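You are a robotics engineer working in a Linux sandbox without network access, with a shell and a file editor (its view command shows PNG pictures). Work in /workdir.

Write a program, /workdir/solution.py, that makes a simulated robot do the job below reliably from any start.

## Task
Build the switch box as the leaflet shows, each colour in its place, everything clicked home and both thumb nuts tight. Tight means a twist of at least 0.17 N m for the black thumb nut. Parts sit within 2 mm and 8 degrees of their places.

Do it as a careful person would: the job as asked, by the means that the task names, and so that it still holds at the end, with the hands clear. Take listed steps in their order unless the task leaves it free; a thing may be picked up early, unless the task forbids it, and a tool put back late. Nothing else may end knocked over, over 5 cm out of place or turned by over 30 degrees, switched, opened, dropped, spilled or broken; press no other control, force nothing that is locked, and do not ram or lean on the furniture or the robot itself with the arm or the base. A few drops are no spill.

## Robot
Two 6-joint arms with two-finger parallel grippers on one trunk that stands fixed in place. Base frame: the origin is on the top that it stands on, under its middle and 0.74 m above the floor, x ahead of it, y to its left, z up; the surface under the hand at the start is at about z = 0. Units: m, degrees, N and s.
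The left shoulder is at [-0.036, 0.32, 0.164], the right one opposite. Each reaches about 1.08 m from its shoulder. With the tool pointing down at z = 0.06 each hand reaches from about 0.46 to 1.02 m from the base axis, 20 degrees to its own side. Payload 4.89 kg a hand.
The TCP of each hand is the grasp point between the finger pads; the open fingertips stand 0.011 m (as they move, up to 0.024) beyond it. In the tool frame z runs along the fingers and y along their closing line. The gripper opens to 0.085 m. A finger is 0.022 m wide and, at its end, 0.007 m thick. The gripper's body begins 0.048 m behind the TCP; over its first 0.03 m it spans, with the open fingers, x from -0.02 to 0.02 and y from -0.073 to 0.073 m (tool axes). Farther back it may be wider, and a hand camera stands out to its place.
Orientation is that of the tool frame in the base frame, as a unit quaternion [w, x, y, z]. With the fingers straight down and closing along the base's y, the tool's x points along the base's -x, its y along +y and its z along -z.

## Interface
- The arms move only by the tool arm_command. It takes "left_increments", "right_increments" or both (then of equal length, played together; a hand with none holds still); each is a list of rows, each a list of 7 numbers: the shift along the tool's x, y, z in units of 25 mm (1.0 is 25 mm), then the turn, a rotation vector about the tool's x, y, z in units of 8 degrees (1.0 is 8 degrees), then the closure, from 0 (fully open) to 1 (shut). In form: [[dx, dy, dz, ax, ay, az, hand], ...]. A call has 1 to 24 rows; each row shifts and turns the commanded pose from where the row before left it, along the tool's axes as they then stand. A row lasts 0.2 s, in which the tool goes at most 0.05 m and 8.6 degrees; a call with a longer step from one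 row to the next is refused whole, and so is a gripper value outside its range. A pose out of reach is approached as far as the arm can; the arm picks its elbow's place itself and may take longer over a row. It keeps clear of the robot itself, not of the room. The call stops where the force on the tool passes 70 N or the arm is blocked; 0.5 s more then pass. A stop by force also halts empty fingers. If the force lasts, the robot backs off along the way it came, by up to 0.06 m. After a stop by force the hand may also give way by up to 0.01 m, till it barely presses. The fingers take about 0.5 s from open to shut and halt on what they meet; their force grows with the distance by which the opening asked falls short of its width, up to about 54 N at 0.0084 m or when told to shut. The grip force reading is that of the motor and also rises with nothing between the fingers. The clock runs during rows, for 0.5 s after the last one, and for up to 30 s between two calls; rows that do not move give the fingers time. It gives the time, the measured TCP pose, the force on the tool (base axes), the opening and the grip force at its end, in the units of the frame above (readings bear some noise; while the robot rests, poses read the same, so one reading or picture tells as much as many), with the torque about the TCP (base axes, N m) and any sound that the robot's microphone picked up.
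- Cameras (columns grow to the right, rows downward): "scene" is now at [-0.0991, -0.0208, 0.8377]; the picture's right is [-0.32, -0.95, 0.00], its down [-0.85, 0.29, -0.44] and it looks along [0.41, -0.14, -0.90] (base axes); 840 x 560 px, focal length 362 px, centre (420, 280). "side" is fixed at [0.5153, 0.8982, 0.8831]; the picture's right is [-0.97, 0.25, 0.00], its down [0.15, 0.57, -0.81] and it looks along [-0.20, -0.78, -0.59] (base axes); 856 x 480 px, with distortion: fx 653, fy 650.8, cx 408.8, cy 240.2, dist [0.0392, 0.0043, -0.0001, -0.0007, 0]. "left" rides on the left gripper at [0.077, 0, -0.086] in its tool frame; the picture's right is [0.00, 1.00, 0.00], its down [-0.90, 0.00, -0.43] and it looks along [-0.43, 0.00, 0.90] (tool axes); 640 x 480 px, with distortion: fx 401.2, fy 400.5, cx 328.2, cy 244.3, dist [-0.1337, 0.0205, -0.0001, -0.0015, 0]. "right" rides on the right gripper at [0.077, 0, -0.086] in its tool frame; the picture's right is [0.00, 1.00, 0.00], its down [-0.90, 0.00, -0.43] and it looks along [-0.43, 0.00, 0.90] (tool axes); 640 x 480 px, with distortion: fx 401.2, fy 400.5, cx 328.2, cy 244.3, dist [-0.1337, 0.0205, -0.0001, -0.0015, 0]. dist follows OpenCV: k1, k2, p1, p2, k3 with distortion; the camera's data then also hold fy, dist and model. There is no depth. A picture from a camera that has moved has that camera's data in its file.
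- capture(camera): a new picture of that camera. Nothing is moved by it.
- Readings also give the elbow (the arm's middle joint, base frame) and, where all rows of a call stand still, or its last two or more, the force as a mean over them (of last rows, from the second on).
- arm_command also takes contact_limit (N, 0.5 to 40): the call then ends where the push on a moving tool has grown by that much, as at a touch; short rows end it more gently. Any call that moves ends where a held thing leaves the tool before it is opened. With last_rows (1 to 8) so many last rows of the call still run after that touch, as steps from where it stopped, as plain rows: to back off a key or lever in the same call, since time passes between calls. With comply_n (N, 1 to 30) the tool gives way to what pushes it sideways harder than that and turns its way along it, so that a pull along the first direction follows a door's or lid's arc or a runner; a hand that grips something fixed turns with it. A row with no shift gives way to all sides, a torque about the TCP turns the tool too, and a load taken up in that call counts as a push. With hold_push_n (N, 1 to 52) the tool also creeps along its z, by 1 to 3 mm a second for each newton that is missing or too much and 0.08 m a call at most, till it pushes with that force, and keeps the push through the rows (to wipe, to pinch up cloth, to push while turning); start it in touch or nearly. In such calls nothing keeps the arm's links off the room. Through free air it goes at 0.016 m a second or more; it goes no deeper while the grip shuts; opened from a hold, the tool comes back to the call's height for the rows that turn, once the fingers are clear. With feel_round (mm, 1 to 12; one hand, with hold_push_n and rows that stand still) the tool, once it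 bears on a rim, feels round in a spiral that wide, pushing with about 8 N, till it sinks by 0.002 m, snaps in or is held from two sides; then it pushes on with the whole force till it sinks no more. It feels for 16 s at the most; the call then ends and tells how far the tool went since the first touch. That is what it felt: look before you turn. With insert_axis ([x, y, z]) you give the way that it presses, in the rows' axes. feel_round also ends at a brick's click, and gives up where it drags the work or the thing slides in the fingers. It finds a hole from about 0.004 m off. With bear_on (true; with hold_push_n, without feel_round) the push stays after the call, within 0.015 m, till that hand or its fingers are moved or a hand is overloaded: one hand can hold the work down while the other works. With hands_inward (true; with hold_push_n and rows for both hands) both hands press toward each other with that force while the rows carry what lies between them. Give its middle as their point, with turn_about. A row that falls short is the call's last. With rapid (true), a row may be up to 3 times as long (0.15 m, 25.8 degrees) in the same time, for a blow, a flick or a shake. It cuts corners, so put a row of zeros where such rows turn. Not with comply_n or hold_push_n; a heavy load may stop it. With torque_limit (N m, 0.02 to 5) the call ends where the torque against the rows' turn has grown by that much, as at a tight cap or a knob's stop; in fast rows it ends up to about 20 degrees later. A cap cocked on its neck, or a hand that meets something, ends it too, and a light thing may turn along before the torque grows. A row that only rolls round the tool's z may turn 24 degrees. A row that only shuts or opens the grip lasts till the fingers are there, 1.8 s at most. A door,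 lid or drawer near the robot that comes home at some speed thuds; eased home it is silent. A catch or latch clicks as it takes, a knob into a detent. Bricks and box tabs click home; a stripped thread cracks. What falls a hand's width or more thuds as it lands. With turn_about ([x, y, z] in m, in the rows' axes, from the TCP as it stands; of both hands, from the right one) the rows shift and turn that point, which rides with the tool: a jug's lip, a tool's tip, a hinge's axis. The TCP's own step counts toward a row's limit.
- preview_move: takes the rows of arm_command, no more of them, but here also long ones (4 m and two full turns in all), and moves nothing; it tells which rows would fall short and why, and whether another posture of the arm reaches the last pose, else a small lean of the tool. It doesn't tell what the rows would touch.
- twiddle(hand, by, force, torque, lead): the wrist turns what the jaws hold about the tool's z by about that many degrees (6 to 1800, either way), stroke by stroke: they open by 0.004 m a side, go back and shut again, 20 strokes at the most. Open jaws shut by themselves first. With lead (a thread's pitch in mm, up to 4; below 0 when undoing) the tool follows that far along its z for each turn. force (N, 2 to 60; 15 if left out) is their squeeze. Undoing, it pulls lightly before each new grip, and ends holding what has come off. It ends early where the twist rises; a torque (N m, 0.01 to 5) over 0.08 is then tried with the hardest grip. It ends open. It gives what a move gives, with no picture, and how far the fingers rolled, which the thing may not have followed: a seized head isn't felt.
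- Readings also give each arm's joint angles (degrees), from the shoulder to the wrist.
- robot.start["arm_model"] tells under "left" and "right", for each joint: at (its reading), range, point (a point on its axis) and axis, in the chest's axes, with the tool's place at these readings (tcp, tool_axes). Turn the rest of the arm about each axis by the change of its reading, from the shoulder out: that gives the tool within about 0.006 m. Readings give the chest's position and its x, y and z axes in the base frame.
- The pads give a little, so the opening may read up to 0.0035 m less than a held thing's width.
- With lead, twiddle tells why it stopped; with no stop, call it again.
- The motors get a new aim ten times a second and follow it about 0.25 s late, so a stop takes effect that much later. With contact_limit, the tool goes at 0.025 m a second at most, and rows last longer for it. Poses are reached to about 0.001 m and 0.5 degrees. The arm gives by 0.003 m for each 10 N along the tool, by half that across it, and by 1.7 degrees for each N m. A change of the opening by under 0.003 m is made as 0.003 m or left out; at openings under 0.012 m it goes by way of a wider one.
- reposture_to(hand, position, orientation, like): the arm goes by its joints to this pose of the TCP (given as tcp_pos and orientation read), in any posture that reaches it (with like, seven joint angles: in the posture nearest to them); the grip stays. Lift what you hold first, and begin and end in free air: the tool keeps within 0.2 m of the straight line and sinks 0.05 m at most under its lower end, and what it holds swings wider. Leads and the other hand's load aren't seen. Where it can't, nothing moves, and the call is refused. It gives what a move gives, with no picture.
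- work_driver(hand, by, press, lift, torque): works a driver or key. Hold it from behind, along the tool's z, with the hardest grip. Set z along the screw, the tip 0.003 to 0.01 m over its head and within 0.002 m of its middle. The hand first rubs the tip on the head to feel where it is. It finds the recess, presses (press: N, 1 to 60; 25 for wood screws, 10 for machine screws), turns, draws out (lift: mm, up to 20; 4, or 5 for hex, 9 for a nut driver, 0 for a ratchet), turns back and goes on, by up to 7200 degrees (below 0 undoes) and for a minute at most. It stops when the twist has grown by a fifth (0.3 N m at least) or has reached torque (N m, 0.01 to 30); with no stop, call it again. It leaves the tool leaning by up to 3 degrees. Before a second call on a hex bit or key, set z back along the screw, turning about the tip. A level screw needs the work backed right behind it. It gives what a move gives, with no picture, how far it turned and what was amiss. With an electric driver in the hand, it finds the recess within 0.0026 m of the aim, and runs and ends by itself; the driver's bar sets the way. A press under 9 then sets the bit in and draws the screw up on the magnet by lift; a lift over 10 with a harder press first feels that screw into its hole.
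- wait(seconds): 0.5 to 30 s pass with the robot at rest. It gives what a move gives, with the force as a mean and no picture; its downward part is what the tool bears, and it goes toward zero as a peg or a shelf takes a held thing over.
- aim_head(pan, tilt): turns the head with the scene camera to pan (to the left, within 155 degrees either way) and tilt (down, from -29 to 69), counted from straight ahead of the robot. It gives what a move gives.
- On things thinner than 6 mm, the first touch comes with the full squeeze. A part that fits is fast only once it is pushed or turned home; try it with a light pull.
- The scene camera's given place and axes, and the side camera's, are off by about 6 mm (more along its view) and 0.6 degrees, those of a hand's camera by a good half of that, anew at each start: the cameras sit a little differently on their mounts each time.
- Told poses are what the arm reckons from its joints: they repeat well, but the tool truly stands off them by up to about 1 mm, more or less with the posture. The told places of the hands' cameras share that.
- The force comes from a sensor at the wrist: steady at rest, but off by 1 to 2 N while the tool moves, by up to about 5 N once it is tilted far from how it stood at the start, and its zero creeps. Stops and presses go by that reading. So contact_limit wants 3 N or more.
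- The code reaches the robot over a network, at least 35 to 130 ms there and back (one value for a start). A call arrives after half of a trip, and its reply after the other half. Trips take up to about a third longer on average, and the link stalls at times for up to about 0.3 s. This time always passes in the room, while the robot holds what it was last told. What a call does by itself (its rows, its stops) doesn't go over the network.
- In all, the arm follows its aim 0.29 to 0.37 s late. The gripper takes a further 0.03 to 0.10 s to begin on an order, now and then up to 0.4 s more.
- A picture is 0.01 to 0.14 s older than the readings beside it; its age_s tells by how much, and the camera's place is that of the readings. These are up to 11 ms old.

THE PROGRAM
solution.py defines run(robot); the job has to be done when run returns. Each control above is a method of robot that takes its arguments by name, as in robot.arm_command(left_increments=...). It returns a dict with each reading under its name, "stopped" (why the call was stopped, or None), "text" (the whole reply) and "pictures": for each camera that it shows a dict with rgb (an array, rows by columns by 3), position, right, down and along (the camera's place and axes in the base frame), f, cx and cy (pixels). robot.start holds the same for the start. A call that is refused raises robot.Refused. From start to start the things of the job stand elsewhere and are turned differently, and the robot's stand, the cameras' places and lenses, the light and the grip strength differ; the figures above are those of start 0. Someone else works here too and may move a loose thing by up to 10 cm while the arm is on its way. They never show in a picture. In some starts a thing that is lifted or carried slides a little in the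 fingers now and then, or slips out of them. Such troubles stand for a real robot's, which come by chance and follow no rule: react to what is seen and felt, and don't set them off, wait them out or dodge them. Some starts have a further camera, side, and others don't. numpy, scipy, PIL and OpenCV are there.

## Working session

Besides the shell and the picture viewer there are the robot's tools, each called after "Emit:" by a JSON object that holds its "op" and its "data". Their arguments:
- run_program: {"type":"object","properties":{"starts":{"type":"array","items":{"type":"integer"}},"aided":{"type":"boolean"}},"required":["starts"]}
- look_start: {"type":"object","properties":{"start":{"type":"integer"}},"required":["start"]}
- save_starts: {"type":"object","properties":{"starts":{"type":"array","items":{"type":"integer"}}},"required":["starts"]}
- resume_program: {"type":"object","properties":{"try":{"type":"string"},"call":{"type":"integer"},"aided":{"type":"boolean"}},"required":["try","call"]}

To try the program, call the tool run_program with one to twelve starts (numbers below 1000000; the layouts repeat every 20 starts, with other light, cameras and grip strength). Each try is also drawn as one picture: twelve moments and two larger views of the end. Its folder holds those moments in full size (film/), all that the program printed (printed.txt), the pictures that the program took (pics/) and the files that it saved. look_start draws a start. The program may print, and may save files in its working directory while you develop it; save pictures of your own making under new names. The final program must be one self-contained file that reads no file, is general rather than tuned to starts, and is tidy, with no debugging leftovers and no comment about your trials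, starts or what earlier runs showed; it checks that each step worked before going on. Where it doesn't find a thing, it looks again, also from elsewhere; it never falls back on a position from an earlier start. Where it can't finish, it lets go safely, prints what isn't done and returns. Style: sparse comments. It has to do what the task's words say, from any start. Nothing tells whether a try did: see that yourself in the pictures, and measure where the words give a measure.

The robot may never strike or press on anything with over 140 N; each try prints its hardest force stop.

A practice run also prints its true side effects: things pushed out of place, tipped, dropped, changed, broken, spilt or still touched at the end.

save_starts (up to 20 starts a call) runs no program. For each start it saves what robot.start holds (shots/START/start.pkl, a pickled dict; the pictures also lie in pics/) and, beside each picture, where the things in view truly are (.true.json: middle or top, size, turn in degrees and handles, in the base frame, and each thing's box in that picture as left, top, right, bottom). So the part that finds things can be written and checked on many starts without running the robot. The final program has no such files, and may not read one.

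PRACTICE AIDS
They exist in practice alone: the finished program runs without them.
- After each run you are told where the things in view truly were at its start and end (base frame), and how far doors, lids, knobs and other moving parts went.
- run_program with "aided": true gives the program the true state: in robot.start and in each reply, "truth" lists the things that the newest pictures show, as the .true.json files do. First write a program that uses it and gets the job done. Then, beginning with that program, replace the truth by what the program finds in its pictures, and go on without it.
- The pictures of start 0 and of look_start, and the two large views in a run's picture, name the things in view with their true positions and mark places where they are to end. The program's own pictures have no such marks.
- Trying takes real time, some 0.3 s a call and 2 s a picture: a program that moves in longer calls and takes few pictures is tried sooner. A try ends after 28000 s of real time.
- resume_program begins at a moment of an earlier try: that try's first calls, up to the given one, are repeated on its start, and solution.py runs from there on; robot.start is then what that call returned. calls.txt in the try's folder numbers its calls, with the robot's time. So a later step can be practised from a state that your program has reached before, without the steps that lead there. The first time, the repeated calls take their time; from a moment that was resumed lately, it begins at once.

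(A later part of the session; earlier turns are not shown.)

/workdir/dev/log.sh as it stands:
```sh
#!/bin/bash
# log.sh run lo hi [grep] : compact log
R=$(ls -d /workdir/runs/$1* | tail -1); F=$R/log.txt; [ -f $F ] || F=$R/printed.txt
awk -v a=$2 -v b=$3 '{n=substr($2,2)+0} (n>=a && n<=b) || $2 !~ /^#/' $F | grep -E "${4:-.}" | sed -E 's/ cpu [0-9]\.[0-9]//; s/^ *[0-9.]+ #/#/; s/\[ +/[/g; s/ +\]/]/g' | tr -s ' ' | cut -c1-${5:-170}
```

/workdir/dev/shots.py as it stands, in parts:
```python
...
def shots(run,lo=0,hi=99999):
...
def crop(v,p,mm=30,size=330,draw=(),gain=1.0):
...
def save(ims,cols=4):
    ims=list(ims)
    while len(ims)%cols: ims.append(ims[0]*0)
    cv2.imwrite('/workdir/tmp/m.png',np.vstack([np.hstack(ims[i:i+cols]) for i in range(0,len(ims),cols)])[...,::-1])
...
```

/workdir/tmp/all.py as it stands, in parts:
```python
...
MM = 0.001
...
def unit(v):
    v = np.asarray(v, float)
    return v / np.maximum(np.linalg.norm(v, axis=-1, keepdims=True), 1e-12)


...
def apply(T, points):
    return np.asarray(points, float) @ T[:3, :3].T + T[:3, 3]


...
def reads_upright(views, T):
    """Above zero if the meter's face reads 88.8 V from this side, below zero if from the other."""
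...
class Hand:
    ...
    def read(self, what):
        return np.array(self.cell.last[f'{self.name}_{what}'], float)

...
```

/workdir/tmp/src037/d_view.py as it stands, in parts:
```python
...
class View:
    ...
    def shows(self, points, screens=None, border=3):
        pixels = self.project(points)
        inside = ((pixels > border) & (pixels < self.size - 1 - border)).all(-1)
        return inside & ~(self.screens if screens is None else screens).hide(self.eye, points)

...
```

```bash
cd /workdir; cat src/g_bench.py; cat dev/x_guard.py; cat dev/shots.py
```

```text
# ---------------------------------------------------------------- looking

SURVEY = {'left': [(0.42, 0.12), (0.47, 0.4), (0.22, 0.25), (0.15, 0.05), (0.33, -0.05), (0.14, -0.17), (0.3, -0.27)],
          'right': [(0.15, -0.62), (0.35, -0.6), (0.53, -0.42), (0.27, -0.45), (0.13, -0.27), (0.32, -0.22), (0.52, -0.17)]}
SHIFTED = (6, 6, 1, 0.3, 0.3, 3)
RING = np.array([turn(Z, a) @ X for a in range(0, 360, 30)] + [0 * X])


class Bench(Cell):
    """The things of the job and where they are."""

    def __init__(self, robot):
        super().__init__(robot)
        self.chassis, self.cover, self.tray = Thing('chassis', CHASSIS), Thing('cover', COVER, seat=(0, 0, PLATE)), Thing('tray', TRAY)
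        self.chassis.placed = True
        self.parts = make_parts()
        self.things = [self.chassis, self.cover, self.tray, *self.parts]
        self.mat = None

    @property
    def base(self):
        """What the next part goes onto."""
        return self.cover if self.cover.placed else self.chassis

    def set_base(self, T):
        box = T @ inv(self.base.seat)
        for thing in self.things:
            if thing.placed or thing.entered:
                thing.T = box @ thing.seat

    def home(self, thing):
        return self.chassis.T @ thing.seat

    def stands(self):
        return [t for t in (self.tray, self.chassis, self.cover) if t.T is not None and t.grip is None]

    def loose(self):
        return [part for part in self.parts if not (part.placed or part.entered) and part.grip is None]

    def look(self, hand, points, distance, ways=None, costs=0.0, opening=None, then=(), beside=()):
        """A picture of the points from the handiest of many viewpoints, from above unless ways are given.

        Then are the poses that this hand takes next; beside those that the other one takes meanwhile.
        """
        if ways is None:
            ways = unit(Z + self.random.normal(size=(600, 3)) * self.random.uniform(0.02, 0.3, (600, 1)))
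            costs = 4 * slant(ways, Z)
        sight = hand.mount[:3, :3] @ unit([0, -0.2, 1])
        R = axes(self.random.normal(size=ways.shape), -ways) @ axes(Y, sight).T
        eyes = points.mean(0) + distance * ways
        T = frame(R, eyes - R @ hand.mount[:3, 3])
        q = hand.linkage.inverse(T)
        costs = costs + effort(q, hand.linkage.inverse(then[0]) if len(then) else hand.joints)
        order = np.argsort(costs)[:np.isfinite(costs).sum()]
        width = hand.width if opening is None else opening
        body, room, good = hand.body() + gripper(width), self.obstacles(), []
        stills = [hand.other.linkage.inverse(pose) for pose in beside]
        if not stills:
            ends = hand.linkage.inverse(np.array([T[order[0]], *then])) if len(order) else hand.joints[None]
            stills = [max(PARKED[::4], key=lambda still: self.mutual_gap(hand, ends, body, still, hand.other.body()).sum())]
        for first in range(0, len(order), 60):
            some = order[first:first + 60]
            gap = self.free(hand, q[some], body, room)
            for still in stills:
                gap = np.minimum(gap, self.mutual_gap(hand, q[some], body, still, hand.other.body()))
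            good += list(some[gap > 0.003])
            if len(good) >= 25:
                break
        tall = room[room.c[:, 2] + room.reach()[:, 2] > points[:, 2].max() + 0.005]
        good = sorted(good[:25], key=lambda k: costs[k] + 300 * (hand.screens(q[k], width) + tall).hide(eyes[k], points).mean())
        for k in good[:3]:
            loads = [h.load for h in self.hands]
            try:
                self.travel(hand, T[k], opening, then, 1, together=len(beside) > 0)
                return hand.picture()
            except Trouble:
                if loads != [h.load for h in self.hands]:
                    raise
        return None

    def overlook(self, spot, distance=0.4):
        """A wide picture of a spot, by an empty hand if one gets there."""
        for hand in sorted(self.hands, key=lambda h: (h.load is not None, abs(norm(spot[:2] - h.linkage.base[:2]) - 0.5))):
            self.step_aside(hand.other, hand.joints[None], hand.body(), (0.15, 0.05))
            if view := self.look(hand, spot * [1, 1, 0] + 0.1 * RING, distance, opening=None if hand.load else 0.085):
                return view
        raise Trouble('no view')

    def survey(self):
        """Pictures of the whole bench."""
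        views = []
        for hand in self.hands:
            clear = np.array([[10, 0, 100, 100, 90, 0], [60, 30, 70, 100, 90, 0]], float)
            if hand.other.joints[0] > -40:
                self.step_aside(hand.other, clear, hand.body(), (0.2, 0.1, 0.0))
            own = [self.look(hand, np.array([x, y, 0]) + 0.12 * RING, 0.42, opening=None if hand.load else opening)
                   for (x, y), opening in zip(SURVEY[hand.name], itertools.cycle((0.085, 0.05, 0.085, 0.02)))]
            own = [view for view in own if view]
            if hand.mat is None:
                hand.calibrate(own[:5])
            for view in own:
                view.T, view.mat = view.tool @ hand.mount, hand.mat
            views += own
        return views

    def find_stands(self, views):
        fitted = sum((part.shape.boxes.at(inv(self.base.seat) @ part.seat) for part in self.parts[5 * self.cover.placed:] if part.placed), Boxes())
        searches = [(self.chassis, 0.008, range(0, 180, 5), 0.7), (self.cover, DECK * MM, range(0, 180, 5), 0.7),
                    (self.tray, FOAM * MM, range(0, 180, 6), 0.3)]
        for thing, height, yaws, left in searches[self.cover.placed:]:
            if thing.grip is None:
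                merit, T = find_large(thing.shape, views, height, yaws, high=(0.7, left), z=thing.placed * thing.seat[2, 3],
                                      riders=fitted if thing is self.base else Boxes(), known=thing.T)
                if merit > 0.3 and thing is self.base:
                    self.set_base(T)
                elif merit > 0.3:
                    thing.T = T

    def furnish(self, views):
        """Boxes for the wall, the leaflet and whatever else stands at the back; also where the mat is."""
        self.mat = Chart(views, (0, -0.8), (0.8, 0.7), 0.005, 0.0)
        merit, sheet = find_large(LEAFLET, views, 0, range(-12, 13, 3), (0.35, -0.5), pattern=Shape([('grey', block(0, 60, -210, 210, 0, 1))]))
        if merit < 0.25:
            return
        points = self.mat.points
        clear = ndimage.binary_opening(self.mat.clear > 0.4, np.ones((3, 3)))
        wall = np.percentile((clear * points[..., 0]).max(0), 90) / MM
        known = (abs(apply(inv(sheet), points)[..., 1]) < 0.22) | (floor(self.stands(), points, 0.02) > 0)
        taken = ndimage.binary_opening(~clear & ~known, np.ones((9, 9))) & (points[..., 0] > 0.52)
        fronts = np.where(taken, points[..., 0], 1).min(0) / MM
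        rows = [[fronts[k:k + 4].min() - 5, 1000, y - 5, y + 20, 0, 140] for k in range(0, len(fronts), 4) for y in [points[0, k, 1] / MM]]
        rows = [row for row in rows if row[0] < wall] + [[wall, 1000, -1500, 1500, 0, 1500], [400, 1000, 550, 1500, 0, 280],
                                                         [400, 1000, -1500, -800, 0, 280], [0, 400, 470, 1500, 0, 35]]
        slope = frame(turn(Y, np.degrees(np.arctan2(149, 257))))
        self.furniture = (Boxes.spans(rows) + Boxes.spans([-2, 120, -214, 214, 0, 300]).at(sheet @ slope)
                          + Boxes.spans([145, 300, -214, 214, 0, 260]).at(sheet))

    def trim_furniture(self, thing):
        """The furniture reaches no farther forward than a thing that lies against it."""
        depth = -thing.shape.boxes.at(thing.T).gaps(self.furniture).min()
        if 0 < depth < 0.012:
            self.furniture.c[abs(self.furniture.c[:, 1] - thing.centre[1]) < self.furniture.reach()[:, 1] + 0.06, 0] += depth

    def discount(self, view):
        """Mark the edges of the tray and the box in a picture, so that they do not pass for those of a part."""
        view.trust, trust = None, np.ones(view.rgb.shape[:2], np.float32)
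        for stand in self.stands():
            T, share = fit([(view, stand.shape, np.eye(4), view.screens)], stand.T, (2, 2, 1, 0.2, 0.2, 1), 6, reaches=(2, 1))
            for x, y in 16 * view.project(apply(T, outline(view, stand.shape, T, view.screens)[0])) if share > 0.5 else ():
                cv2.circle(trust, (int(x), int(y)), 32, 0.25, cv2.FILLED, shift=4)
        view.trust = trust

    def spot_parts(self, parts, views, low, high, pitch, least=0.0, aloft=False):
        """Search an area for these parts; each takes its best candidate that no better one has claimed."""
        for view in views:
            self.discount(view)
        stands = [t for t in self.stands() if aloft or t is self.tray]
        chart = Chart(views, low, high, pitch, lambda p: floor(stands, p, 0.004) + 0.01)
        cells = np.moveaxis((chart.points[..., :2] - self.mat.low) / self.mat.pitch, -1, 0)
        where = ndimage.map_coordinates(cv2.blur(self.mat.clear, (13, 13)), cells, order=0) > 0.3
        where |= floor(self.stands(), chart.points, 0.01) > 0
        where &= floor([t for t in self.stands() if t not in stands], chart.points, 0.002) == 0
        found, by_shape = [], {}
        for part in parts:
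            if part.shape not in by_shape:
                count = 8 if part.kind in ('nut', 'relay', 'meter') else 5
                by_shape[part.shape] = candidates(part, views, chart, stands, where, count, least)
            found += [(merit * part.credit(T), T, part) for merit, T in by_shape[part.shape]]
        taken, spotted = self.clutter(*parts, self.tray), {}
        for merit, T, part in sorted(found, key=lambda f: -f[0]):
            boxes = part.shape.boxes.at(T)
            if part not in spotted and boxes.gaps(taken).min() > -0.0035:
                spotted[part] = merit, T
                taken += boxes
        return spotted

    def take_stock(self, thorough=False):
        """Look over the whole bench and find all that is still loose."""
        views = self.survey()
        self.find_stands(views)
        if self.chassis.T is None or self.cover.T is None:
            raise Trouble('the chassis or the cover is not in sight')
        if self.mat is None:
            self.furnish(views)
        spotted = self.spot_parts(self.loose(), views, (0, -0.72), (0.68, 0.46), 0.002, 0.0 if thorough else 0.9, thorough)
        for part in self.loose():
            merit, T = spotted.get(part, (0, None))
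            part.T = T if merit > (0.03 if thorough else 0.12) else None

    def locate(self, thing, views, reach, least):
        """Find a thing within reach of where it was; tells whether it is there."""
        low, high = thing.centre[:2] - reach, thing.centre[:2] + reach
        if thing is self.cover:
            merit, T = find_large(COVER, views, DECK * MM, range(0, 180, 5), low - 0.15, high + 0.15)
        else:
            merit, T = self.spot_parts([thing], views, low, high, 0.001 if reach < 0.06 else 0.0015, aloft=True).get(thing, (0, None))
            home, clutter = self.home(thing), self.clutter(thing, self.tray)
            seated = [moved(home, up * MM * Z) for up in (1, 4, 8) if norm((home[:3, 3] - thing.centre)[:2]) < reach]
            again = [refine(views, thing.shape, guess, LOOSE, clutter) for guess in (thing.T, *seated)]
            merit, T = max([(merit, T)] + [(0.9 * rating * thing.credit(pose), pose) for rating, pose in again], key=lambda f: f[0])
        if merit > least:
            thing.T = T
            thing.surface(views[0].eye)
        return merit > least

    def sight(self, hand, thing, then=(), earlier=()):
        """A close picture in which a thing is found again, or None."""
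        view = self.look(hand, thing.centre + thing.shape.radius * RING, 0.2 + 0.8 * thing.shape.radius, opening=0.085, then=then)
        least = 0.3 if self.setbacks < 3 else 0.2
        if not (view and (self.locate(thing, [view, *earlier], 0.03, least) or self.locate(thing, [view], 0.13, least))):
            return None
        if thing.kind == 'meter' and reads_upright([view], thing.T) < 0:
            thing.T = thing.T @ frame(turn(Z, 180))
        self.trim_furniture(thing)
        for other in self.loose() if thing.pushed or thing.misses else ():
            if other is not thing and other.T is not None and norm(other.centre - thing.centre) < 0.08:
                self.locate(other, [view], 0.05, 0.35)
        return view

    def search(self, thing):
        """Look for a thing that is not where it was, first from above that place and then everywhere."""
        if thing.T is not None:
            view = self.overlook(thing.centre)
            if self.tray.T is not None and norm(thing.centre - self.tray.centre) < 0.15:
                merit, T = find_large(TRAY, [view], FOAM * MM, range(0, 180, 6), self.tray.centre[:2] - 0.25, self.tray.centre[:2] + 0.25)
                self.tray.T = T if merit > 0.5 else self.tray.T
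            T, share = self.register(view, SHIFTED)
            if share > 0.55 and norm(thing.centre - self.base.centre) < 0.2:
                self.set_base(T)
            if self.locate(thing, [view], 0.16, 0.04) and self.sight(view.hand, thing):
                return
        self.take_stock(thorough=True)
        if thing.T is None:
            raise Trouble('it is not in sight')

    def register(self, view, spread=(2, 2, 1.5, 0.3, 0.3, 1)):
        """The pose of the base as this picture has it, and the share of its edges met."""
        screens = view.screens + self.clutter(self.chassis, self.base, *[p for p in self.parts[:5] if self.cover.placed])
        screens = sum((hand.body().at(hand.pose)[len(gripper(0)):] for hand in self.hands), screens)
        wide = int(2 + spread[0] / norm(view.eye - self.base.centre))
        return fit([(view, self.base.shape, np.eye(4), screens)], self.base.T, spread, wide)

    def track(self, view):
        """Keep up with the box, which slides a little under each push and may have been moved."""
        T, share = self.register(view, SHIFTED)
        if share < 0.45:
            views = [view, self.overlook(self.base.centre)]
            self.find_stands(views)
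            raise Trouble('the box is not where it was')
        self.set_base(T)


def run(robot):
    b=Assembler(robot); np.set_printoptions(suppress=True,precision=1,linewidth=200); L,R=b.hands
    for h in b.hands:
        x,_,z=h.aim[:3,3]; h.rise(max(.33-z,0)); h.line(moved(h.aim,min(.52-x,0)*X))
    for target in ([70.6,47.3,68.65,115.94,90.02,155.88],[63.66,59.24,50.14,76.3,57.57,39.45]):
        T=L.linkage.forward(np.array(target))
        for still in ([30,-12,70,58,90,0],[55,-12,70,58,90,0],[85,-38,96,58,90,0]):
            still=np.array(still,float)
            b.step_aside(L,strung([R.joints,still],8),R.body())
            if c:=b.route(R,still,R.body(),100): b.drive(R,c)
            try: b.travel(L,moved(backed(T,.06),.05*Z),.04,together=True)
            except Trouble as e: print(e); continue
            poses=[L.aim,backed(T,.06),*between(backed(T,.06),T,.006)]
            r=robot.preview_move(left_increments=[increment(a,c)+[.5] for a,c in zip(poses,poses[1:])])
            q=L.linkage.inverse(np.array(poses[1:]))
            print(R.joints,(b.mutual_gap(L,q,L.body(),R.joints,R.body())*1e3).round(),[k for k in r if k not in robot.start],r['text'][:420])
import pickle,glob,cv2,numpy as np,sys
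code=''.join(open(f).read() for f in sorted(glob.glob('/workdir/src/[a-z]_*.py'))); open('/workdir/tmp/all.py','w').write(code)
exec(compile(code,'/workdir/tmp/all.py','exec'))
np.set_printoptions(suppress=True,precision=2,linewidth=200)
def records(f):
    with open(f,'rb') as h:
        while True:
            try: yield pickle.load(h)
            except EOFError: return
def rundir(run): return sorted(glob.glob('/workdir/runs/%s*'%run))[-1]
def shots(run,lo=0,hi=99999):
    out=[]
    for r in records(rundir(run)+'/shots.pkl'):
        if lo<=r['call']<=hi:
            v=View.__new__(View); v.__dict__.update(r['view']); v.screens=Boxes(**r['view']['screens']); v.rgb=cv2.imdecode(r['png'],1); v.call=r['call']; v.hand=r['hand']
            v.things=[Thing('chassis',CHASSIS),Thing('cover',COVER,seat=(0,0,PLATE)),Thing('tray',TRAY)]+make_parts()
            for t,(T,g,p) in zip(v.things,r['things']):
                t.T,t.grip,t.placed=T,g,p
                for h in r['hands']:
                    if h[4]==t.name: t.T=h[0]@g
            v.hands=r['hands']; v.by={t.name:t for t in v.things}; out.append(v)
    return out
def crop(v,p,mm=30,size=330,draw=(),gain=1.0):
    c=v.project(p); r=mm*.401/norm(v.eye-p); sc=size/2/r
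    up=v.project(p+.001*Z)-c; a=np.arctan2(up[0],-up[1]) if abs(unit(v.eye-p)[2])<.9 else 0
    R=np.array([[np.cos(a),np.sin(a)],[-np.sin(a),np.cos(a)]])*sc; M=np.c_[R,size/2-R@c]
    im=cv2.warpAffine(v.rgb,M,(size,size),flags=cv2.INTER_CUBIC); im=np.clip(255*(im*(gain*120/v.mat[1])/255)**.8,0,255).astype(np.uint8)
    for shape,T in draw:
        q,_,w=outline(v,shape,T,v.screens)
        for x in (v.project(apply(T,q))@R.T+M[:,2])*16: cv2.circle(im,(int(x[0]),int(x[1])),9,(255,0,255),-1,cv2.LINE_AA,4)
    cv2.putText(im,'%d %s'%(v.call,v.hand),(2,13),0,.5,(255,255,0),1); return im
def save(ims,cols=4):
    ims=list(ims)
    while len(ims)%cols: ims.append(ims[0]*0)
    cv2.imwrite('/workdir/tmp/m.png',np.vstack([np.hstack(ims[i:i+cols]) for i in range(0,len(ims),cols)])[...,::-1])
class Stub:
    class Refused(Exception): pass
def bench(run,v):
    """An Assembler in the state of this shot."""
    start=pickle.load(open('/workdir/shots/0/start.pkl','rb')); r=Stub(); r.start=start; b=Assembler(r)
    st=pickle.load(open(sorted(glob.glob(rundir(run)+'/state*.pkl'))[0],'rb'))
    b.furniture=Boxes(**st['furniture']); b.mat=Chart.__new__(Chart); b.mat.__dict__.update(st['mat']); b.last=dict(start)
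    for t,s in zip(b.things,v.things): t.T,t.grip,t.placed=s.T,s.grip,s.placed
    for h,(T,w,q,mount,load) in zip(b.hands,v.hands):
        b.last.update({h.name+'_tcp_pos':T[:3,3],h.name+'_orientation':np.roll(Rotation.from_matrix(T[:3,:3]).as_quat(),1),h.name+'_grip_width':w,h.name+'_joint angles':np.insert(q,2,0)})
        h.aim,h.mount,h.load=T,mount,next((t for t in b.things if t.name==load),None)
    b.by={t.name:t for t in b.things}; return b
```

```bash
cd /workdir; export OMP_NUM_THREADS=1 OPENBLAS_NUM_THREADS=1; cat runs/038*/printed.txt | cut -c1-900; dev/log.sh 037_start90 505 610 . 170 | head -150
```

```text
[ 30.1 -11.7  69.7  57.7  90.1   0. ] [-2. -1. -1. -1. -1. -2. -2. -2. -1.  0. -1.] ['left hand would fall short'] left hand would fall short: row 10, 11 (row 10: the arm would meet the robot's body; short by 0.004 m and 0.0 degrees; no clear posture reaches the last pose from here; it does with the tool turned by [-15.0, 1.0, 0.0] degrees about the base axes)
[ 55.  -11.9  70.   58.1  89.9   0. ] [-2. -1. -1. -0. -1. -2. -2. -2. -1.  0. -1.] ['left hand would fall short'] left hand would fall short: row 10, 11 (row 10: the arm would meet the robot's body; short by 0.004 m and 0.0 degrees; no clear posture reaches the last pose from here; it does with the tool turned by [-15.0, 1.0, 0.0] degrees about the base axes)
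[ 84.6 -37.9  95.9  57.9  89.9  -0.3] [-2. -1. -1. -0. -1. -2. -2. -2. -1.  0. -1.] ['left hand would fall short'] left hand would fall short: row 10, 11 (row 10: the arm would meet the robot's body; short by 0.005 m and 0.0 degrees; no clear posture reaches the last pose from here; it does with the tool turned by [-15.0, 1.0, 0.0] degrees about the base axes)
[ 30.  -12.   70.   58.2  90.    0. ] [ 18.  15.  12.   8.   4.   1.  -3.  -6.  -9. -11. -13.] ['left hand would fall short'] left hand would fall short: row 5, 6, 7, 8, 9, 10, 11 (row 5: the arm would meet the robot's body; short by 0.006 m and 0.0 degrees; no clear posture reaches the last pose from here)
[ 54.8 -11.9  69.9  58.1  89.7   0. ] [ 18.  15.  12.   8.   4.   1.  -3.  -6.  -9. -11. -13.] ['left hand would fall short'] left hand would fall short: row 5, 6, 7, 8, 9, 10, 11 (row 5: the arm would meet the robot's body; short by 0.006 m and 0.0 degrees; no clear posture reaches the last pose from here)
[ 84.7 -38.   96.   58.1  89.9  -0.3] [ 18.  15.  12.   8.   4.   1.  -3.  -6.  -9. -11. -13.] ['left hand would fall short'] left hand would fall short: row 5, 6, 7, 8, 9, 10, 11 (row 5: the arm would meet the robot's body; short by 0.006 m and 0.0 degrees; no clear posture reaches the last pose from here)
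#505 register 0.86 [0.54 -0.02 0.09 -0.05 0.01 -0.02]
#506 over_stud right second nut -> -0.120
#527 tighten right -> 0.328
#527 twists 0.03 0.03 0.13 0.19 0.02 0.09 0.20 -0.03 0.27 0.26 0.00 0.26 0.31 0.19 0.27 0.41 0.06 0.32 -0.17 -0.01 -0.01
#527 screw_down right second nut -> True
#528 ===== meter [417. -311. 10.]
#528 any_pick meter -> pick right w28.9 o39.9 tilt0 p[0. 0. 21.4]
#530 spot mmeter 0.56
#530 any_pick meter -> pick right w28.9 o39.9 tilt0 p[0. 0. 21.4]
#532 confirm True merit 0.56 0.60 change [-0.3 -0.3 0.2] at [417.1 -311.9 10.6] low 0.0 up [-0.01 0.01 1.]
#538 lift 38.8 51.2:-1(0,0) 91.1:-1(1,0)
#538 pick_up meter -> right
#539 gauge right 1 merit 0.68 change [-0.31 0.03 -0.01 -0.32 0.2 0.08] w 28.9
#541 ! stopped in row 11 (right hand): the held thing left the tool; the commanded pose is now the measured one heard: thud
#541 drive right TROUBLE it slipped out of the fingers
#541 SETBACK meter it slipped out of the fingers
#545 register 0.82 [-0.65 0.47 -0.71 0.58 0.08 0.03]
#545 spot mmeter 0.31
#547 spot mmeter 0.38
#547 search meter -> None
#547 recover meter -> None
#547 ===== meter [491. -59. 12.]
#547 any_pick meter -> pick left w45.0 o56.0 tilt4 p[-2.8 -0. 27.4]
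#549 spot mmeter 0.37
#549 any_pick meter -> pick left w45.0 o56.0 tilt1 p[-1.4 0. 28.]
#551 spot mmeter 0.34
#551 confirm True merit 0.60 0.34 change [-0.9 -0.1 0.] at [492.3 -59.1 13.5] low 0.0 up [-0.01 -0.22 -0.98]
#557 lift 35.3 47.0:-1(0,-0) 86.8:-0(1,-0)
#557 pick_up meter -> left
#558 gauge left 1 merit 0.48 change [-0.05 -0.02 -1.43 -0.23 -4.36 0.2] w 45.2
#558 suits left meter -> False
#564 gauge left 2 merit 0.29 change [-4.65 0.38 4.94 -0.36 -1.86 -0.31] w 45.2
#567 ! stopped in row 1 (right hand): the held thing left the tool; the commanded pose is now the measured one
#569 hand_over left meter TROUBLE the other hand missed it
#569 SETBACK meter the other hand missed it
#574 put_down left -> None
#574 recover meter -> None
#574 ===== meter [280. -4. 12.]
#574 any_pick meter -> pick left w45.0 o56.0 tilt0 p[4.3 0. 23.9]
#576 spot mmeter 0.52
#576 any_pick meter -> pick left w45.0 o56.0 tilt2 p[5.7 0. 24.]
#578 confirm True merit 0.75 0.71 change [1. -0. -0.4] at [281.5 -2.6 10.9] low 0.2 up [-0.01 0. -1.]
#584 lift 28.0 40.0:-0(0,-0) 79.9:0(0,0)
#584 pick_up meter -> left
#585 gauge left 1 merit 0.76 change [-0.41 -0.03 1.11 -0.37 -0.21 0.03] w 45.2
#585 suits left meter -> False
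#590 gauge left 2 merit 0.56 change [-0. 0.04 -0.01 -0.25 0.21 -0.07] w 45.2
#595 hand_over left meter -> True
#596 gauge right 1 merit 0.49 change [-1.13 -0.03 0.54 0.64 -0.2 -0.04] w 29.2
#600 register 0.84 [0.59 0.25 0.25 -0.01 -0.04 0.09]
#600 gauge right 1 merit 0.62 change [-0.05 -0.02 -0.04 0. 0.02 -0.21] w 28.9
#604 register 0.82 [0.29 0.3 0.43 -0.05 -0.05 -0.06]
#604 register 0.80 [-0.14 -0.68 -0.2 -0.44 -0.08 -0.1]
#604 gauge right 2 merit 0.63 change [0.24 0.01 -0.42 -0.19 0.1 0.08] w 28.9
#608 left 14.46 side [-0.1 -0.08] F [0.1 0.1 -0.2]
#608 enter right meter -> True
```

```bash
cd /workdir; cat src/e_find.py
```

```text
# ---------------------------------------------------------------- finding things

# Each material is a path through (red against green, yellow against blue, log brightness) from plain to glaring.
TINTS = {
    'mat': [(-0.52, -0.06, -0.55), (-0.46, -0.05, 0.1)],
    'dark': [(-0.35, -0.06, -1.3), (0, 0, -1.4), (0, 0, -0.15)],
    'black': [(-0.1, 0, -2.2), (0, 0, -1.1)],
    'hole': [(-0.45, -0.05, -0.5), (-0.35, -0.05, -1.4), (0, 0, -1.6), (0, 0, -0.6)],
    'steel': [(-0.1, 0, 0.0), (0, 0, 0.9)],
    'grey': [(-0.15, -0.02, -0.4), (0, 0, 0.1), (0, 0, 0.6)],
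    'stud': [(-0.3, -0.03, -0.5), (0, 0, 0), (0, 0, 0.8)],
    'wine': [(-0.45, 0.03, -1.5), (0.1, 0.25, -1.2), (0.4, 0.18, -0.9), (0.2, 0.1, -0.3), (0.06, 0.03, 0.5)],
    'brass': [(0.1, 0.4, -0.6), (0.27, 0.53, 0), (0.2, 0.72, 0.2), (0.08, 0.25, 0.7)],
    'brown': [(0.3, 0.5, -0.7), (0.45, 0.6, -0.1), (0.15, 0.2, 0.45)],
    'red': [(0.8, 0.45, -0.8), (1.3, 0.7, -0.2), (0.35, 0.2, 0.35)],
    'yellow': [(0.05, 0.85, -0.5), (0.2, 1.08, 0.25), (0.08, 0.35, 0.65)],
    'blue': [(-0.45, -0.75, -0.8), (-0.35, -0.97, -0.1), (-0.08, -0.28, 0.45)],
    'green': [(-0.8, 0.15, -0.8), (-0.92, 0.24, -0.3), (-0.3, 0.1, 0.3)],
}


def likeness(colours, material):
    """From 0 to 1, how well colours pass for a material."""
    r, g, b = np.moveaxis(colours, -1, 0)
    level = (r + g + b) / 3 + 0.1
    scale = np.array([0.1, 0.06 if material in ('mat', 'green') else 0.09, 0.25], np.float32)
    tint = np.stack([(r - g) / level, ((r + g) / 2 - b) / level, np.log(np.maximum(level, 0.05))], -1) / scale
    path = np.array(TINTS[material], np.float32) / scale
    gaps = []
    for a, c in zip(path, path[1:]):
        off = tint - a
        off -= np.clip(off @ (c - a) / dot(c - a, c - a), 0, 1)[..., None] * (c - a)
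        gaps.append(np.einsum('...i,...i', off, off))
    return np.exp(-0.5 * np.min(gaps, 0))


def resemblance(sights, T):
    """How well the colours under a shape's faces suit their materials, from 0 to 1."""
    scores = {}
    for view, shape, parent, screens in sights:
        eye = apply(inv(parent @ T), view.eye)
        across = axes(X + 0.37 * Y, shape.middle - eye)[:, :2]
        points = shape.middle + (np.mgrid[-1:1:36j, -1:1:36j].reshape(2, -1).T * shape.radius) @ across.T
        faces = shape.cast(eye, points - eye)
        points, faces = points[faces >= 0], faces[faces >= 0]
        rays = points - eye
        depth = (shape.offsets[faces] - shape.normals[faces] @ eye) / dot(shape.normals[faces], rays)
        points = apply(parent @ T, eye + depth[:, None] * rays)
        shown = view.shows(points, screens)
        for material in set(shape.materials[faces[shown]]):
            pixels = view.project(points[shown & (shape.materials[faces] == material)])
            scores.setdefault(material, []).extend(likeness(view.sample(view.colour, pixels[None])[0], material))
    weights = [len(values) ** 0.5 for values in scores.values()]
    return float(np.exp(np.average([np.log(np.mean(v) + 0.02) for v in scores.values()], weights=weights))) if scores else 0.0


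def edge_field(image, faint):
    """Two channels that give the direction of edges and are near 1 in size wherever one is clear."""
    image = cv2.GaussianBlur(image, (0, 0), 0.6).reshape(*image.shape[:2], -1)
    gx, gy = np.gradient(image, axis=(0, 1))
    size = (gx * gx + gy * gy).sum(-1) + faint ** 2
    return [(gx * gx - gy * gy).sum(-1) / size, (2 * gx * gy).sum(-1) / size]


class Chart:
    """A patch of the bench from straight above, put together from the steepest views."""

    def __init__(self, views, low, high, pitch, height):
        self.low, self.pitch = np.array(low, float), pitch
        self.size = [fft.next_fast_len(int(n), True) for n in (np.array(high) - low) / pitch]
        grid = self.low + pitch * np.moveaxis(np.indices(self.size), 0, -1)
        self.points = np.dstack([grid, height(grid) if callable(height) else np.full(self.size, height)])
        total, weight, trust, self.clear = 0, 1e-12, np.zeros(self.size), np.zeros(self.size, np.float32)
        for view in views:
            shown = view.shows(self.points[::3, ::3]).astype(np.float32)
            shown = cv2.resize(cv2.erode(shown, np.ones((3, 3))), None, fx=3, fy=3)[:self.size[0], :self.size[1]]
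            if shown.any():
                pixels = view.project(self.points)
                colour = view.sample(view.colour, pixels)
                w = shown ** 4 * (unit(view.eye - self.points)[..., 2] ** 60 + 1e-7)
                total, weight = total + w[..., None] * colour, weight + w
                trust += w * (1 if view.trust is None else cv2.erode(view.sample(view.trust, pixels), np.ones((3, 3))))
                self.clear = np.maximum(self.clear, shown * likeness(colour, 'mat'))
        self.colour = (total / weight[..., None] if np.ndim(weight) else np.zeros((*self.size, 3))).astype(np.float32)
        self.seen = np.broadcast_to(weight > 1e-9, self.size)
        self.edges = [fft.rfft2(np.float32(e * self.seen * trust / weight)) for e in edge_field(self.colour, 0.025 + 0.04 * self.colour.mean(-1))]
        self.spectrum = functools.cache(lambda material: fft.rfft2(likeness(self.colour, material) * self.seen))

    def correlate(self, spectra, layers):
        return fft.irfft2(sum(s * fft.rfft2(np.float32(layer), self.size).conj() for s, layer in zip(spectra, layers)), self.size)

    def match(self, shape, stance, yaws, count, where=True):
        """The best places for a shape in this stance: score, x, y and turn about the vertical."""
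        n = int(shape.radius / self.pitch) + 3
        grid = np.moveaxis(np.mgrid[-3 * n - 1:3 * n + 2, -3 * n - 1:3 * n + 2], 0, -1).reshape(-1, 2) * self.pitch / 3
        faces = shape.cast(shape.middle + np.c_[grid, np.ones(len(grid))] @ stance, np.tile(-stance[2], (len(grid), 1)))
        names = shape.materials[faces].reshape(6 * n + 3, -1)
        materials = [m for m in sorted(set(names.flat)) if m]
        weights = np.array([(names == m).sum() for m in materials]) ** 0.4
        best, turns = np.full(self.size, -99, np.float32), np.zeros(self.size)
        for yaw in yaws:
            spin = cv2.getRotationMatrix2D((3 * n + 1, 3 * n + 1), float(yaw), 1)
            masks = [cv2.resize(cv2.warpAffine(np.float32(names == m), spin, names.shape), (2 * n + 1,) * 2, interpolation=cv2.INTER_AREA)
                     for m in materials]
            field = edge_field(np.dstack(masks), 0.2)
            score = np.log(np.maximum(self.correlate(self.edges, field) / np.hypot(*field).sum(), 0.02))
            for m, mask, weight in zip(materials, masks, weights / weights.sum()):
                score += 1.5 * weight * np.log(abs(self.correlate([self.spectrum(m)], [mask / mask.sum()])) + 0.05)
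            score = np.roll(score, (n, n), (0, 1))
            turns[score > best] = yaw
            best = np.maximum(best, score)
        peaks = np.argwhere((best == ndimage.maximum_filter(best, max(3, n // 2))) & self.seen & where)
        peaks = peaks[np.argsort(-best[tuple(peaks.T)])[:count]]
        return [(np.exp(best[i, j]), *self.points[i, j, :2], turns[i, j]) for i, j in peaks]


class Thing:
    """Something to find: its shape, the ways it may lie, and where it is."""

    def __init__(self, name, shape, stances=(), seat=(0, 0, 0)):
        self.name, self.kind, self.shape, self.stances = name, name.split()[-1], shape, stances
        self.seat = frame(p=np.array(seat) * MM)
        self.round = self.kind in ('nut', 'lamp')
        self.T = self.grip = None
        self.entered = self.placed = False
        self.misses, self.pushed = [], 0

    @property
    def centre(self):
        return apply(self.T, self.shape.middle)

    @property
    def lowest(self):
        return apply(self.T, self.shape.points)[:, 2].min()

    def surface(self, eye):
        """Bring a pose that reaches under the bench top up along the line of sight."""
        ray = eye - self.centre
        self.T = moved(self.T, max(-self.lowest, 0) * ray / ray[2])

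    def credit(self, T):
        """Less than 1 for a pose at which the fingers have already failed to find the thing."""
        return 0.75 ** min(sum(norm((T - miss)[:3, 3]) < 0.002 and slant(T[:3, 2], miss[:3, 2]) < 10 for miss in self.misses), 2)

    def resting(self, R, x, y, floor):
        T = frame(R, np.array([x, y, 0]) - R @ self.shape.middle)
        return moved(T, (floor - apply(T, self.shape.points)[:, 2].min()) * Z)


LEVEL, LOOSE, FIXED = (2.5, 2.5, 0.5, 1, 1, 8), (2.5, 2.5, 3, 7, 7, 8), (6, 6, 1, 0.2, 0.2, 3)


def best_views(views, shape, T, count, clutter):
    """The views that show most of a thing, and most steeply."""
    corners = apply(T, shape.boxes.corners().reshape(-1, 3))
    rated = []
    for view in views:
        way = view.eye - corners.mean(0)
        rated.append(view.shows(corners).mean() ** 3 * unit(way)[2] ** 2 / norm(way))
    return [(views[k], shape, np.eye(4), views[k].screens + clutter) for k in np.argsort(rated)[::-1][:count] if rated[k] > 0.15 * max(rated)]


def refine(views, shape, T, spread, clutter=Boxes(), slack=0.8):
    """Fit a rough pose; returns its merit and the pose."""
    sights = best_views(views, shape, T, 3, clutter)
    if not sights:
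        return 0.0, T
    wide = int(2 + 0.4 * spread[0] * 2.2 / norm(sights[0][0].eye - T[:3, 3]))
    T, share = fit(sights, T, spread, wide, slack, (2.5, 1.5, 1, 1))
    return share * resemblance(sights, T), T


def find_large(shape, views, height, yaws, low=(0, -0.7), high=(0.7, 0.7), z=0.0, pattern=None, riders=Boxes(), known=None):
    """Merit and pose of a thing that stands level; its pattern lies at that height and its riders hide some of it."""
    chart, pattern = Chart(views, low, high, 0.004, height + z), pattern or shape
    poses = [flat(x, y, yaw + half, z) @ frame(p=along * X - pattern.middle * [1, 1, 0]) for _, x, y, yaw in chart.match(pattern, np.eye(3), yaws, 3)
             for half in ((0, 180) if len(yaws) > 30 else (0,)) for along in ((0, -PITCH, PITCH) if shape is COVER else (0,))]
    return max((refine(views, shape, T, FIXED, riders.at(T)) for T in [known, *poses] if T is not None), key=lambda f: f[0], default=(0.0, None))


def over(stand, points, margin=0.0):
    local = (np.asarray(points)[..., :2] - stand.T[:2, 3]) @ stand.T[:2, :2]
    return (abs(local) < stand.shape.size[:2] / 2 + margin).all(-1)


def top(stand):
    return stand.T[2, 3] + {'tray': FOAM, 'chassis': PLATE, 'cover': DECK}[stand.kind] * MM


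def floor(stands, points, margin=0.0):
    return np.max([over(stand, points, margin) * top(stand) for stand in stands] + [np.zeros(np.shape(points)[:-1])], 0)


def guesses(thing, stands, R, x, y):
    """The ways a part may rest at this spot, each with how far it may be off."""
    spot = np.array([x, y, 0])
    low = float(floor(stands, spot, -0.003))
    for height in {low, float(floor(stands, spot, 0.003))}:
        yield thing.resting(R, x, y, height), LEVEL
    for stand in stands:
        if over(stand, spot, -0.003):
            if stand.kind == 'chassis':
                yield from ((thing.resting(R, x, y, z * MM), LOOSE) for z in (PLATE + 1, SOCKET))
                yield from ((thing.resting(turn(stand.T[:3, :3] @ way, 27) @ R, x, y, PLATE * MM), LOOSE) for way in (X, -X, Y, -Y))
            elif R[2, 2] > 0.9 and thing.kind in ('fuse', 'rocker', 'relay'):
                yield thing.resting(R, x, y, top(stand) - 0.0065), (2.5, 2.5, 2, 3, 3, 8)
        elif over(stand, spot, thing.shape.radius) and top(stand) < low + 0.02:
            local = apply(inv(stand.T), spot) * [1, 1, 0]
            half = stand.shape.size * [0.5, 0.5, 0] - [0.003, 0.003, 0]
            away = stand.T[:3, :3] @ (local - np.clip(local, -half, half))
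            yield from ((thing.resting(turn(cross(Z, away), lean) @ R, x, y, low), LOOSE) for lean in (15, 30))


def candidates(thing, views, chart, stands, where, count, least=0.0):
    """Fitted poses of a part with their merits: at the best spots of all and at the best one for each stance."""
    spots = [(score * weight, weight, turn(Z, yaw) @ stance, x, y, rank) for stance, yaws, weight in thing.stances if weight >= least
             for rank, (score, x, y, yaw) in enumerate(chart.match(thing.shape, stance, yaws, count, where))]
    spots = [spot[:5] for k, spot in enumerate(sorted(spots, key=lambda spot: -spot[0])) if k < count or spot[5] == 0]
    found = []
    for yaw, some in ((0, None), (12, 2), (-12, 2)):
        for score, weight, R, x, y in spots[:some]:
            for T, spread in guesses(thing, stands, turn(Z, yaw) @ R, x, y) if score > 0.3 * spots[0][0] else ():
                merit, T = refine(views, thing.shape, T, spread)
                found.append((merit * weight * (0.93 if spread is LOOSE else 1), T))
        if any(merit > 0.5 for merit, _ in found):
            break
    return found


def reads_upright(views, T):
    """Above zero if the meter's face reads 88.8 V from this side, below zero if from the other."""
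    text = np.zeros((64, 160), np.float32)
    for x, y in itertools.product((27, 59, 107), (21, 42)):
        cv2.ellipse(text, (x, y), (11, 10), 0, 0, 360, 1.0, 5)
    cv2.polylines(text, [np.array([(135, 39), (144, 59), (153, 39)])], False, 3.0, 4)
    grid = np.dstack([*np.meshgrid(np.linspace(-20, 20, 160), np.linspace(8, -8, 64)), np.full((64, 160), 3.5)]) * MM

    def detail(image):
        return unit((cv2.GaussianBlur(image, (0, 0), 3) - cv2.GaussianBlur(image, (0, 0), 12)).ravel())

    faces = [view.sample(view.colour, view.project(apply(T, grid))).sum(-1) for view in views if view.shows(apply(T, grid[::9, ::9])).all()]
    return sum(detail(face) @ (detail(text) - detail(text)[::-1]) for face in faces)


def make_parts():
    """The small parts in the leaflet's order, with the ways they may lie and their seats."""
    full, half = range(0, 360, 15), range(0, 180, 15)
    up, down, deck = np.eye(3), turn(X, 180), PLATE + DECK
    flanks = [(turn(X, 88), full, 0.8), (turn(X, -88), full, 0.8)]
    fuses = [Thing(f'{c} fuse', fuse(c), [(turn(Y, -87), full, 1), (up, half, 0.9), (down, half, 0.85), flanks[0]], (x, 0, SOCKET))
             for c, x in FUSE_X.items()]
    relay = Thing('relay', RELAY, [(turn(X, 90), full, 1), (turn(X, -90), full, 0.97), (turn(Y, 90), full, 0.8),
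                                   (turn(Y, -90), full, 0.8), (down, full, 0.8), (up, half, 0.7)], (-52, 0, SOCKET))
    nuts = [Thing(f'{k} nut', NUT, [(up, [0], 1), (down, [0], 0.97), (turn(X, 90), full, 0.8)], (x, 0, deck))
            for k, x in (('first', -97), ('second', 97))]
    meter = Thing('meter', METER, [(up, range(0, 180, 10), 1), (down, half, 0.7), (turn(Y, 86), full, 0.7), *flanks], (-52, 0, deck))
    lying = [(turn(Y, -84), full, 1), (turn(Y, 84), full, 0.97), (up, full, 0.9), (turn(X, 169), full, 0.7), *flanks]
    rockers = [Thing(f'{c} rocker', rocker(c), lying, (x, -9, deck)) for c, x in PANEL_X.items()]
    lamps = [Thing(f'{c} lamp', lamp(c), [(turn(Y, -84), full, 1), (up, [0], 0.8)], (x, 17, deck)) for c, x in PANEL_X.items()]
    return [*fuses, relay, *nuts, meter, *rockers, *lamps]
```

```bash
cd /workdir; export OMP_NUM_THREADS=1 OPENBLAS_NUM_THREADS=1; cat > tmp/t_face.py <<'E'
exec(open('/workdir/dev/shots.py').read())
import os
ims=[]
for v in shots('037_start90',528,625):
    m=v.by['meter']
    if m.T is None: continue
    grid = np.dstack([*np.meshgrid(np.linspace(-20, 20, 160), np.linspace(8, -8, 64)), np.full((64, 160), 3.5)]) * MM
    P=apply(m.T,grid[::9,::9])
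    print(v.call,v.hand,'held' if m.grip is not None else '', 'facing %.2f'%(unit(v.eye-m.T[:3,3])@m.T[:3,2]),'shown %.2f %.2f'%(v.shows(P).mean(),v.shows(P,v.screens).mean()),'upright %.2f'%reads_upright([v],m.T))
    ims.append(crop(v,m.centre,45,300))
save(ims,6)
E
python3 tmp/t_face.py; cat src/d_view.py | sed -n 1,70p; grep -n "METER" -A8 src/c_shapes.py | head -30
```

```text
530 right  facing 1.00 shown 1.00 1.00 upright 0.64
532 right  facing 0.90 shown 1.00 1.00 upright 0.76
539 right held facing 0.82 shown 1.00 1.00 upright 0.66
545 left  facing 1.00 shown 1.00 1.00 upright 0.15
547 left  facing -1.00 shown 1.00 1.00 upright 0.06
549 left  facing -0.99 shown 1.00 1.00 upright -0.06
551 left  facing -0.79 shown 1.00 1.00 upright 0.10
558 left held facing -0.70 shown 1.00 1.00 upright -0.02
563 left held facing -0.75 shown 1.00 1.00 upright -0.02
564 right held facing 0.91 shown 1.00 1.00 upright -0.20
576 left  facing -1.00 shown 1.00 1.00 upright 0.14
578 left  facing -0.92 shown 1.00 1.00 upright 0.09
585 left held facing -0.86 shown 1.00 1.00 upright -0.05
589 left held facing -0.86 shown 1.00 1.00 upright 0.01
590 right held facing 0.91 shown 1.00 1.00 upright -0.61
596 right held facing 0.83 shown 1.00 1.00 upright -0.49
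600 right held facing 0.83 shown 1.00 1.00 upright -0.79
603 left held facing 0.58 shown 1.00 1.00 upright -0.16
604 right held facing 0.83 shown 1.00 1.00 upright -0.69


# ---------------------------------------------------------------- pictures

def camera_pose(picture):
    u, _, v = np.linalg.svd(np.array([picture['right'], picture['down'], picture['along']], float).T)
    return frame(u @ v, picture['position'])


class View:
    """A picture with its lens, its place and the boxes that block its sight."""

    def __init__(self, picture, T=None):
        self.rgb = np.ascontiguousarray(picture['rgb'][..., :3])
        self.T = camera_pose(picture) if T is None else T
        self.focal = np.array([picture['f'], picture.get('fy', picture['f'])], float)
        self.centre = np.array([picture['cx'], picture['cy']], float)
        self.dist = np.array(picture.get('dist', [0] * 5), float)
        self.size = np.array(self.rgb.shape[1::-1])
        self.screens, self.trust = Boxes(), None
        self.mat = mat_colour([self])

    @property
    def eye(self):
        return self.T[:3, 3]

    def light(self):
        return cv2.GaussianBlur((self.rgb.astype(np.float32) / 255) ** 2.2, (0, 0), 0.6)

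    def colour(self):
        """Scaled so that the mat has its usual colour."""
        return cv2.GaussianBlur(self.rgb.astype(np.float32), (0, 0), 0.7) * (np.array([0.545, 1, 0.83]) / self.mat).astype(np.float32)

    def project(self, points):
        q = (np.asarray(points, float) - self.eye) @ self.T[:3, :3]
        depth = np.maximum(q[..., 2], 1e-3)
        x, y = q[..., 0] / depth, q[..., 1] / depth
        r = np.minimum(x * x + y * y, 2.0)
        k1, k2, p1, p2, k3 = self.dist
        gain = 1 + r * (k1 + r * (k2 + r * k3))
        bent = np.stack([x * gain + 2 * p1 * x * y + p2 * (r + 2 * x * x), y * gain + p1 * (r + 2 * y * y) + 2 * p2 * x * y], -1)
        return bent * self.focal + self.centre

    def shows(self, points, screens=None, border=3):
        pixels = self.project(points)
        inside = ((pixels > border) & (pixels < self.size - 1 - border)).all(-1)
        return inside & ~(self.screens if screens is None else screens).hide(self.eye, points)

    def sample(self, image, pixels, how=cv2.INTER_LINEAR):
        return cv2.remap(image, np.clip(pixels, -9, 9999).astype(np.float32), None, how, borderMode=cv2.BORDER_REPLICATE)


def mat_colour(views):
    rgb = np.concatenate([view.rgb[::8, ::8].reshape(-1, 3) for view in views]).astype(float)
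    green = (rgb[:, 1] > 1.25 * rgb[:, 0]) & (rgb[:, 1] > 1.03 * rgb[:, 2]) & (rgb[:, 1] > 40)
    return np.median(rgb[green], 0) if green.sum() > 100 else np.array([60.0, 112, 93])


def outline(view, shape, T, screens):
    """Points on the edges that the view shows, with their normals in the picture and their worth."""
    eye = apply(inv(T), view.eye)
    front = (shape.normals @ eye > shape.offsets)[shape.sides]
    sharp = dot(*shape.normals[shape.sides.T]) < 0.7
    keep = (front.sum(1) == 1) | (front.all(1) & sharp)
    ends, sides = shape.edges[keep], shape.sides[keep]
    pixels = view.project(apply(T, ends))
    length = np.minimum(norm(pixels[:, 1] - pixels[:, 0]), 900)
    counts = np.ceil(length / max(2.0, length.sum() / 900)).astype(int) * (length > 0.4)
78:METER = Shape([('dark', slab(47.7, 28.9, 0, 3.5)), ('dark', slab(45, 26, -17.3, 0))], stains=[('wine', slab(40, 21, 3.5, 3.52))])
79-
80-
81-def fuse(colour):
82-    return Shape([(colour, slab(4, 18.2, 0, 10.2)), (colour, slab(4.9, 18.8, 10.2, 12.2))]
83-                 + [('steel', np.r_[slab(0.7, 5.1, -5.4, 0, 0, y), slab(0.3, 3.4, -6.4, 0, 0, y)]) for y in (-4.65, 4.65)])
84-
85-
86-def rocker(colour):
```

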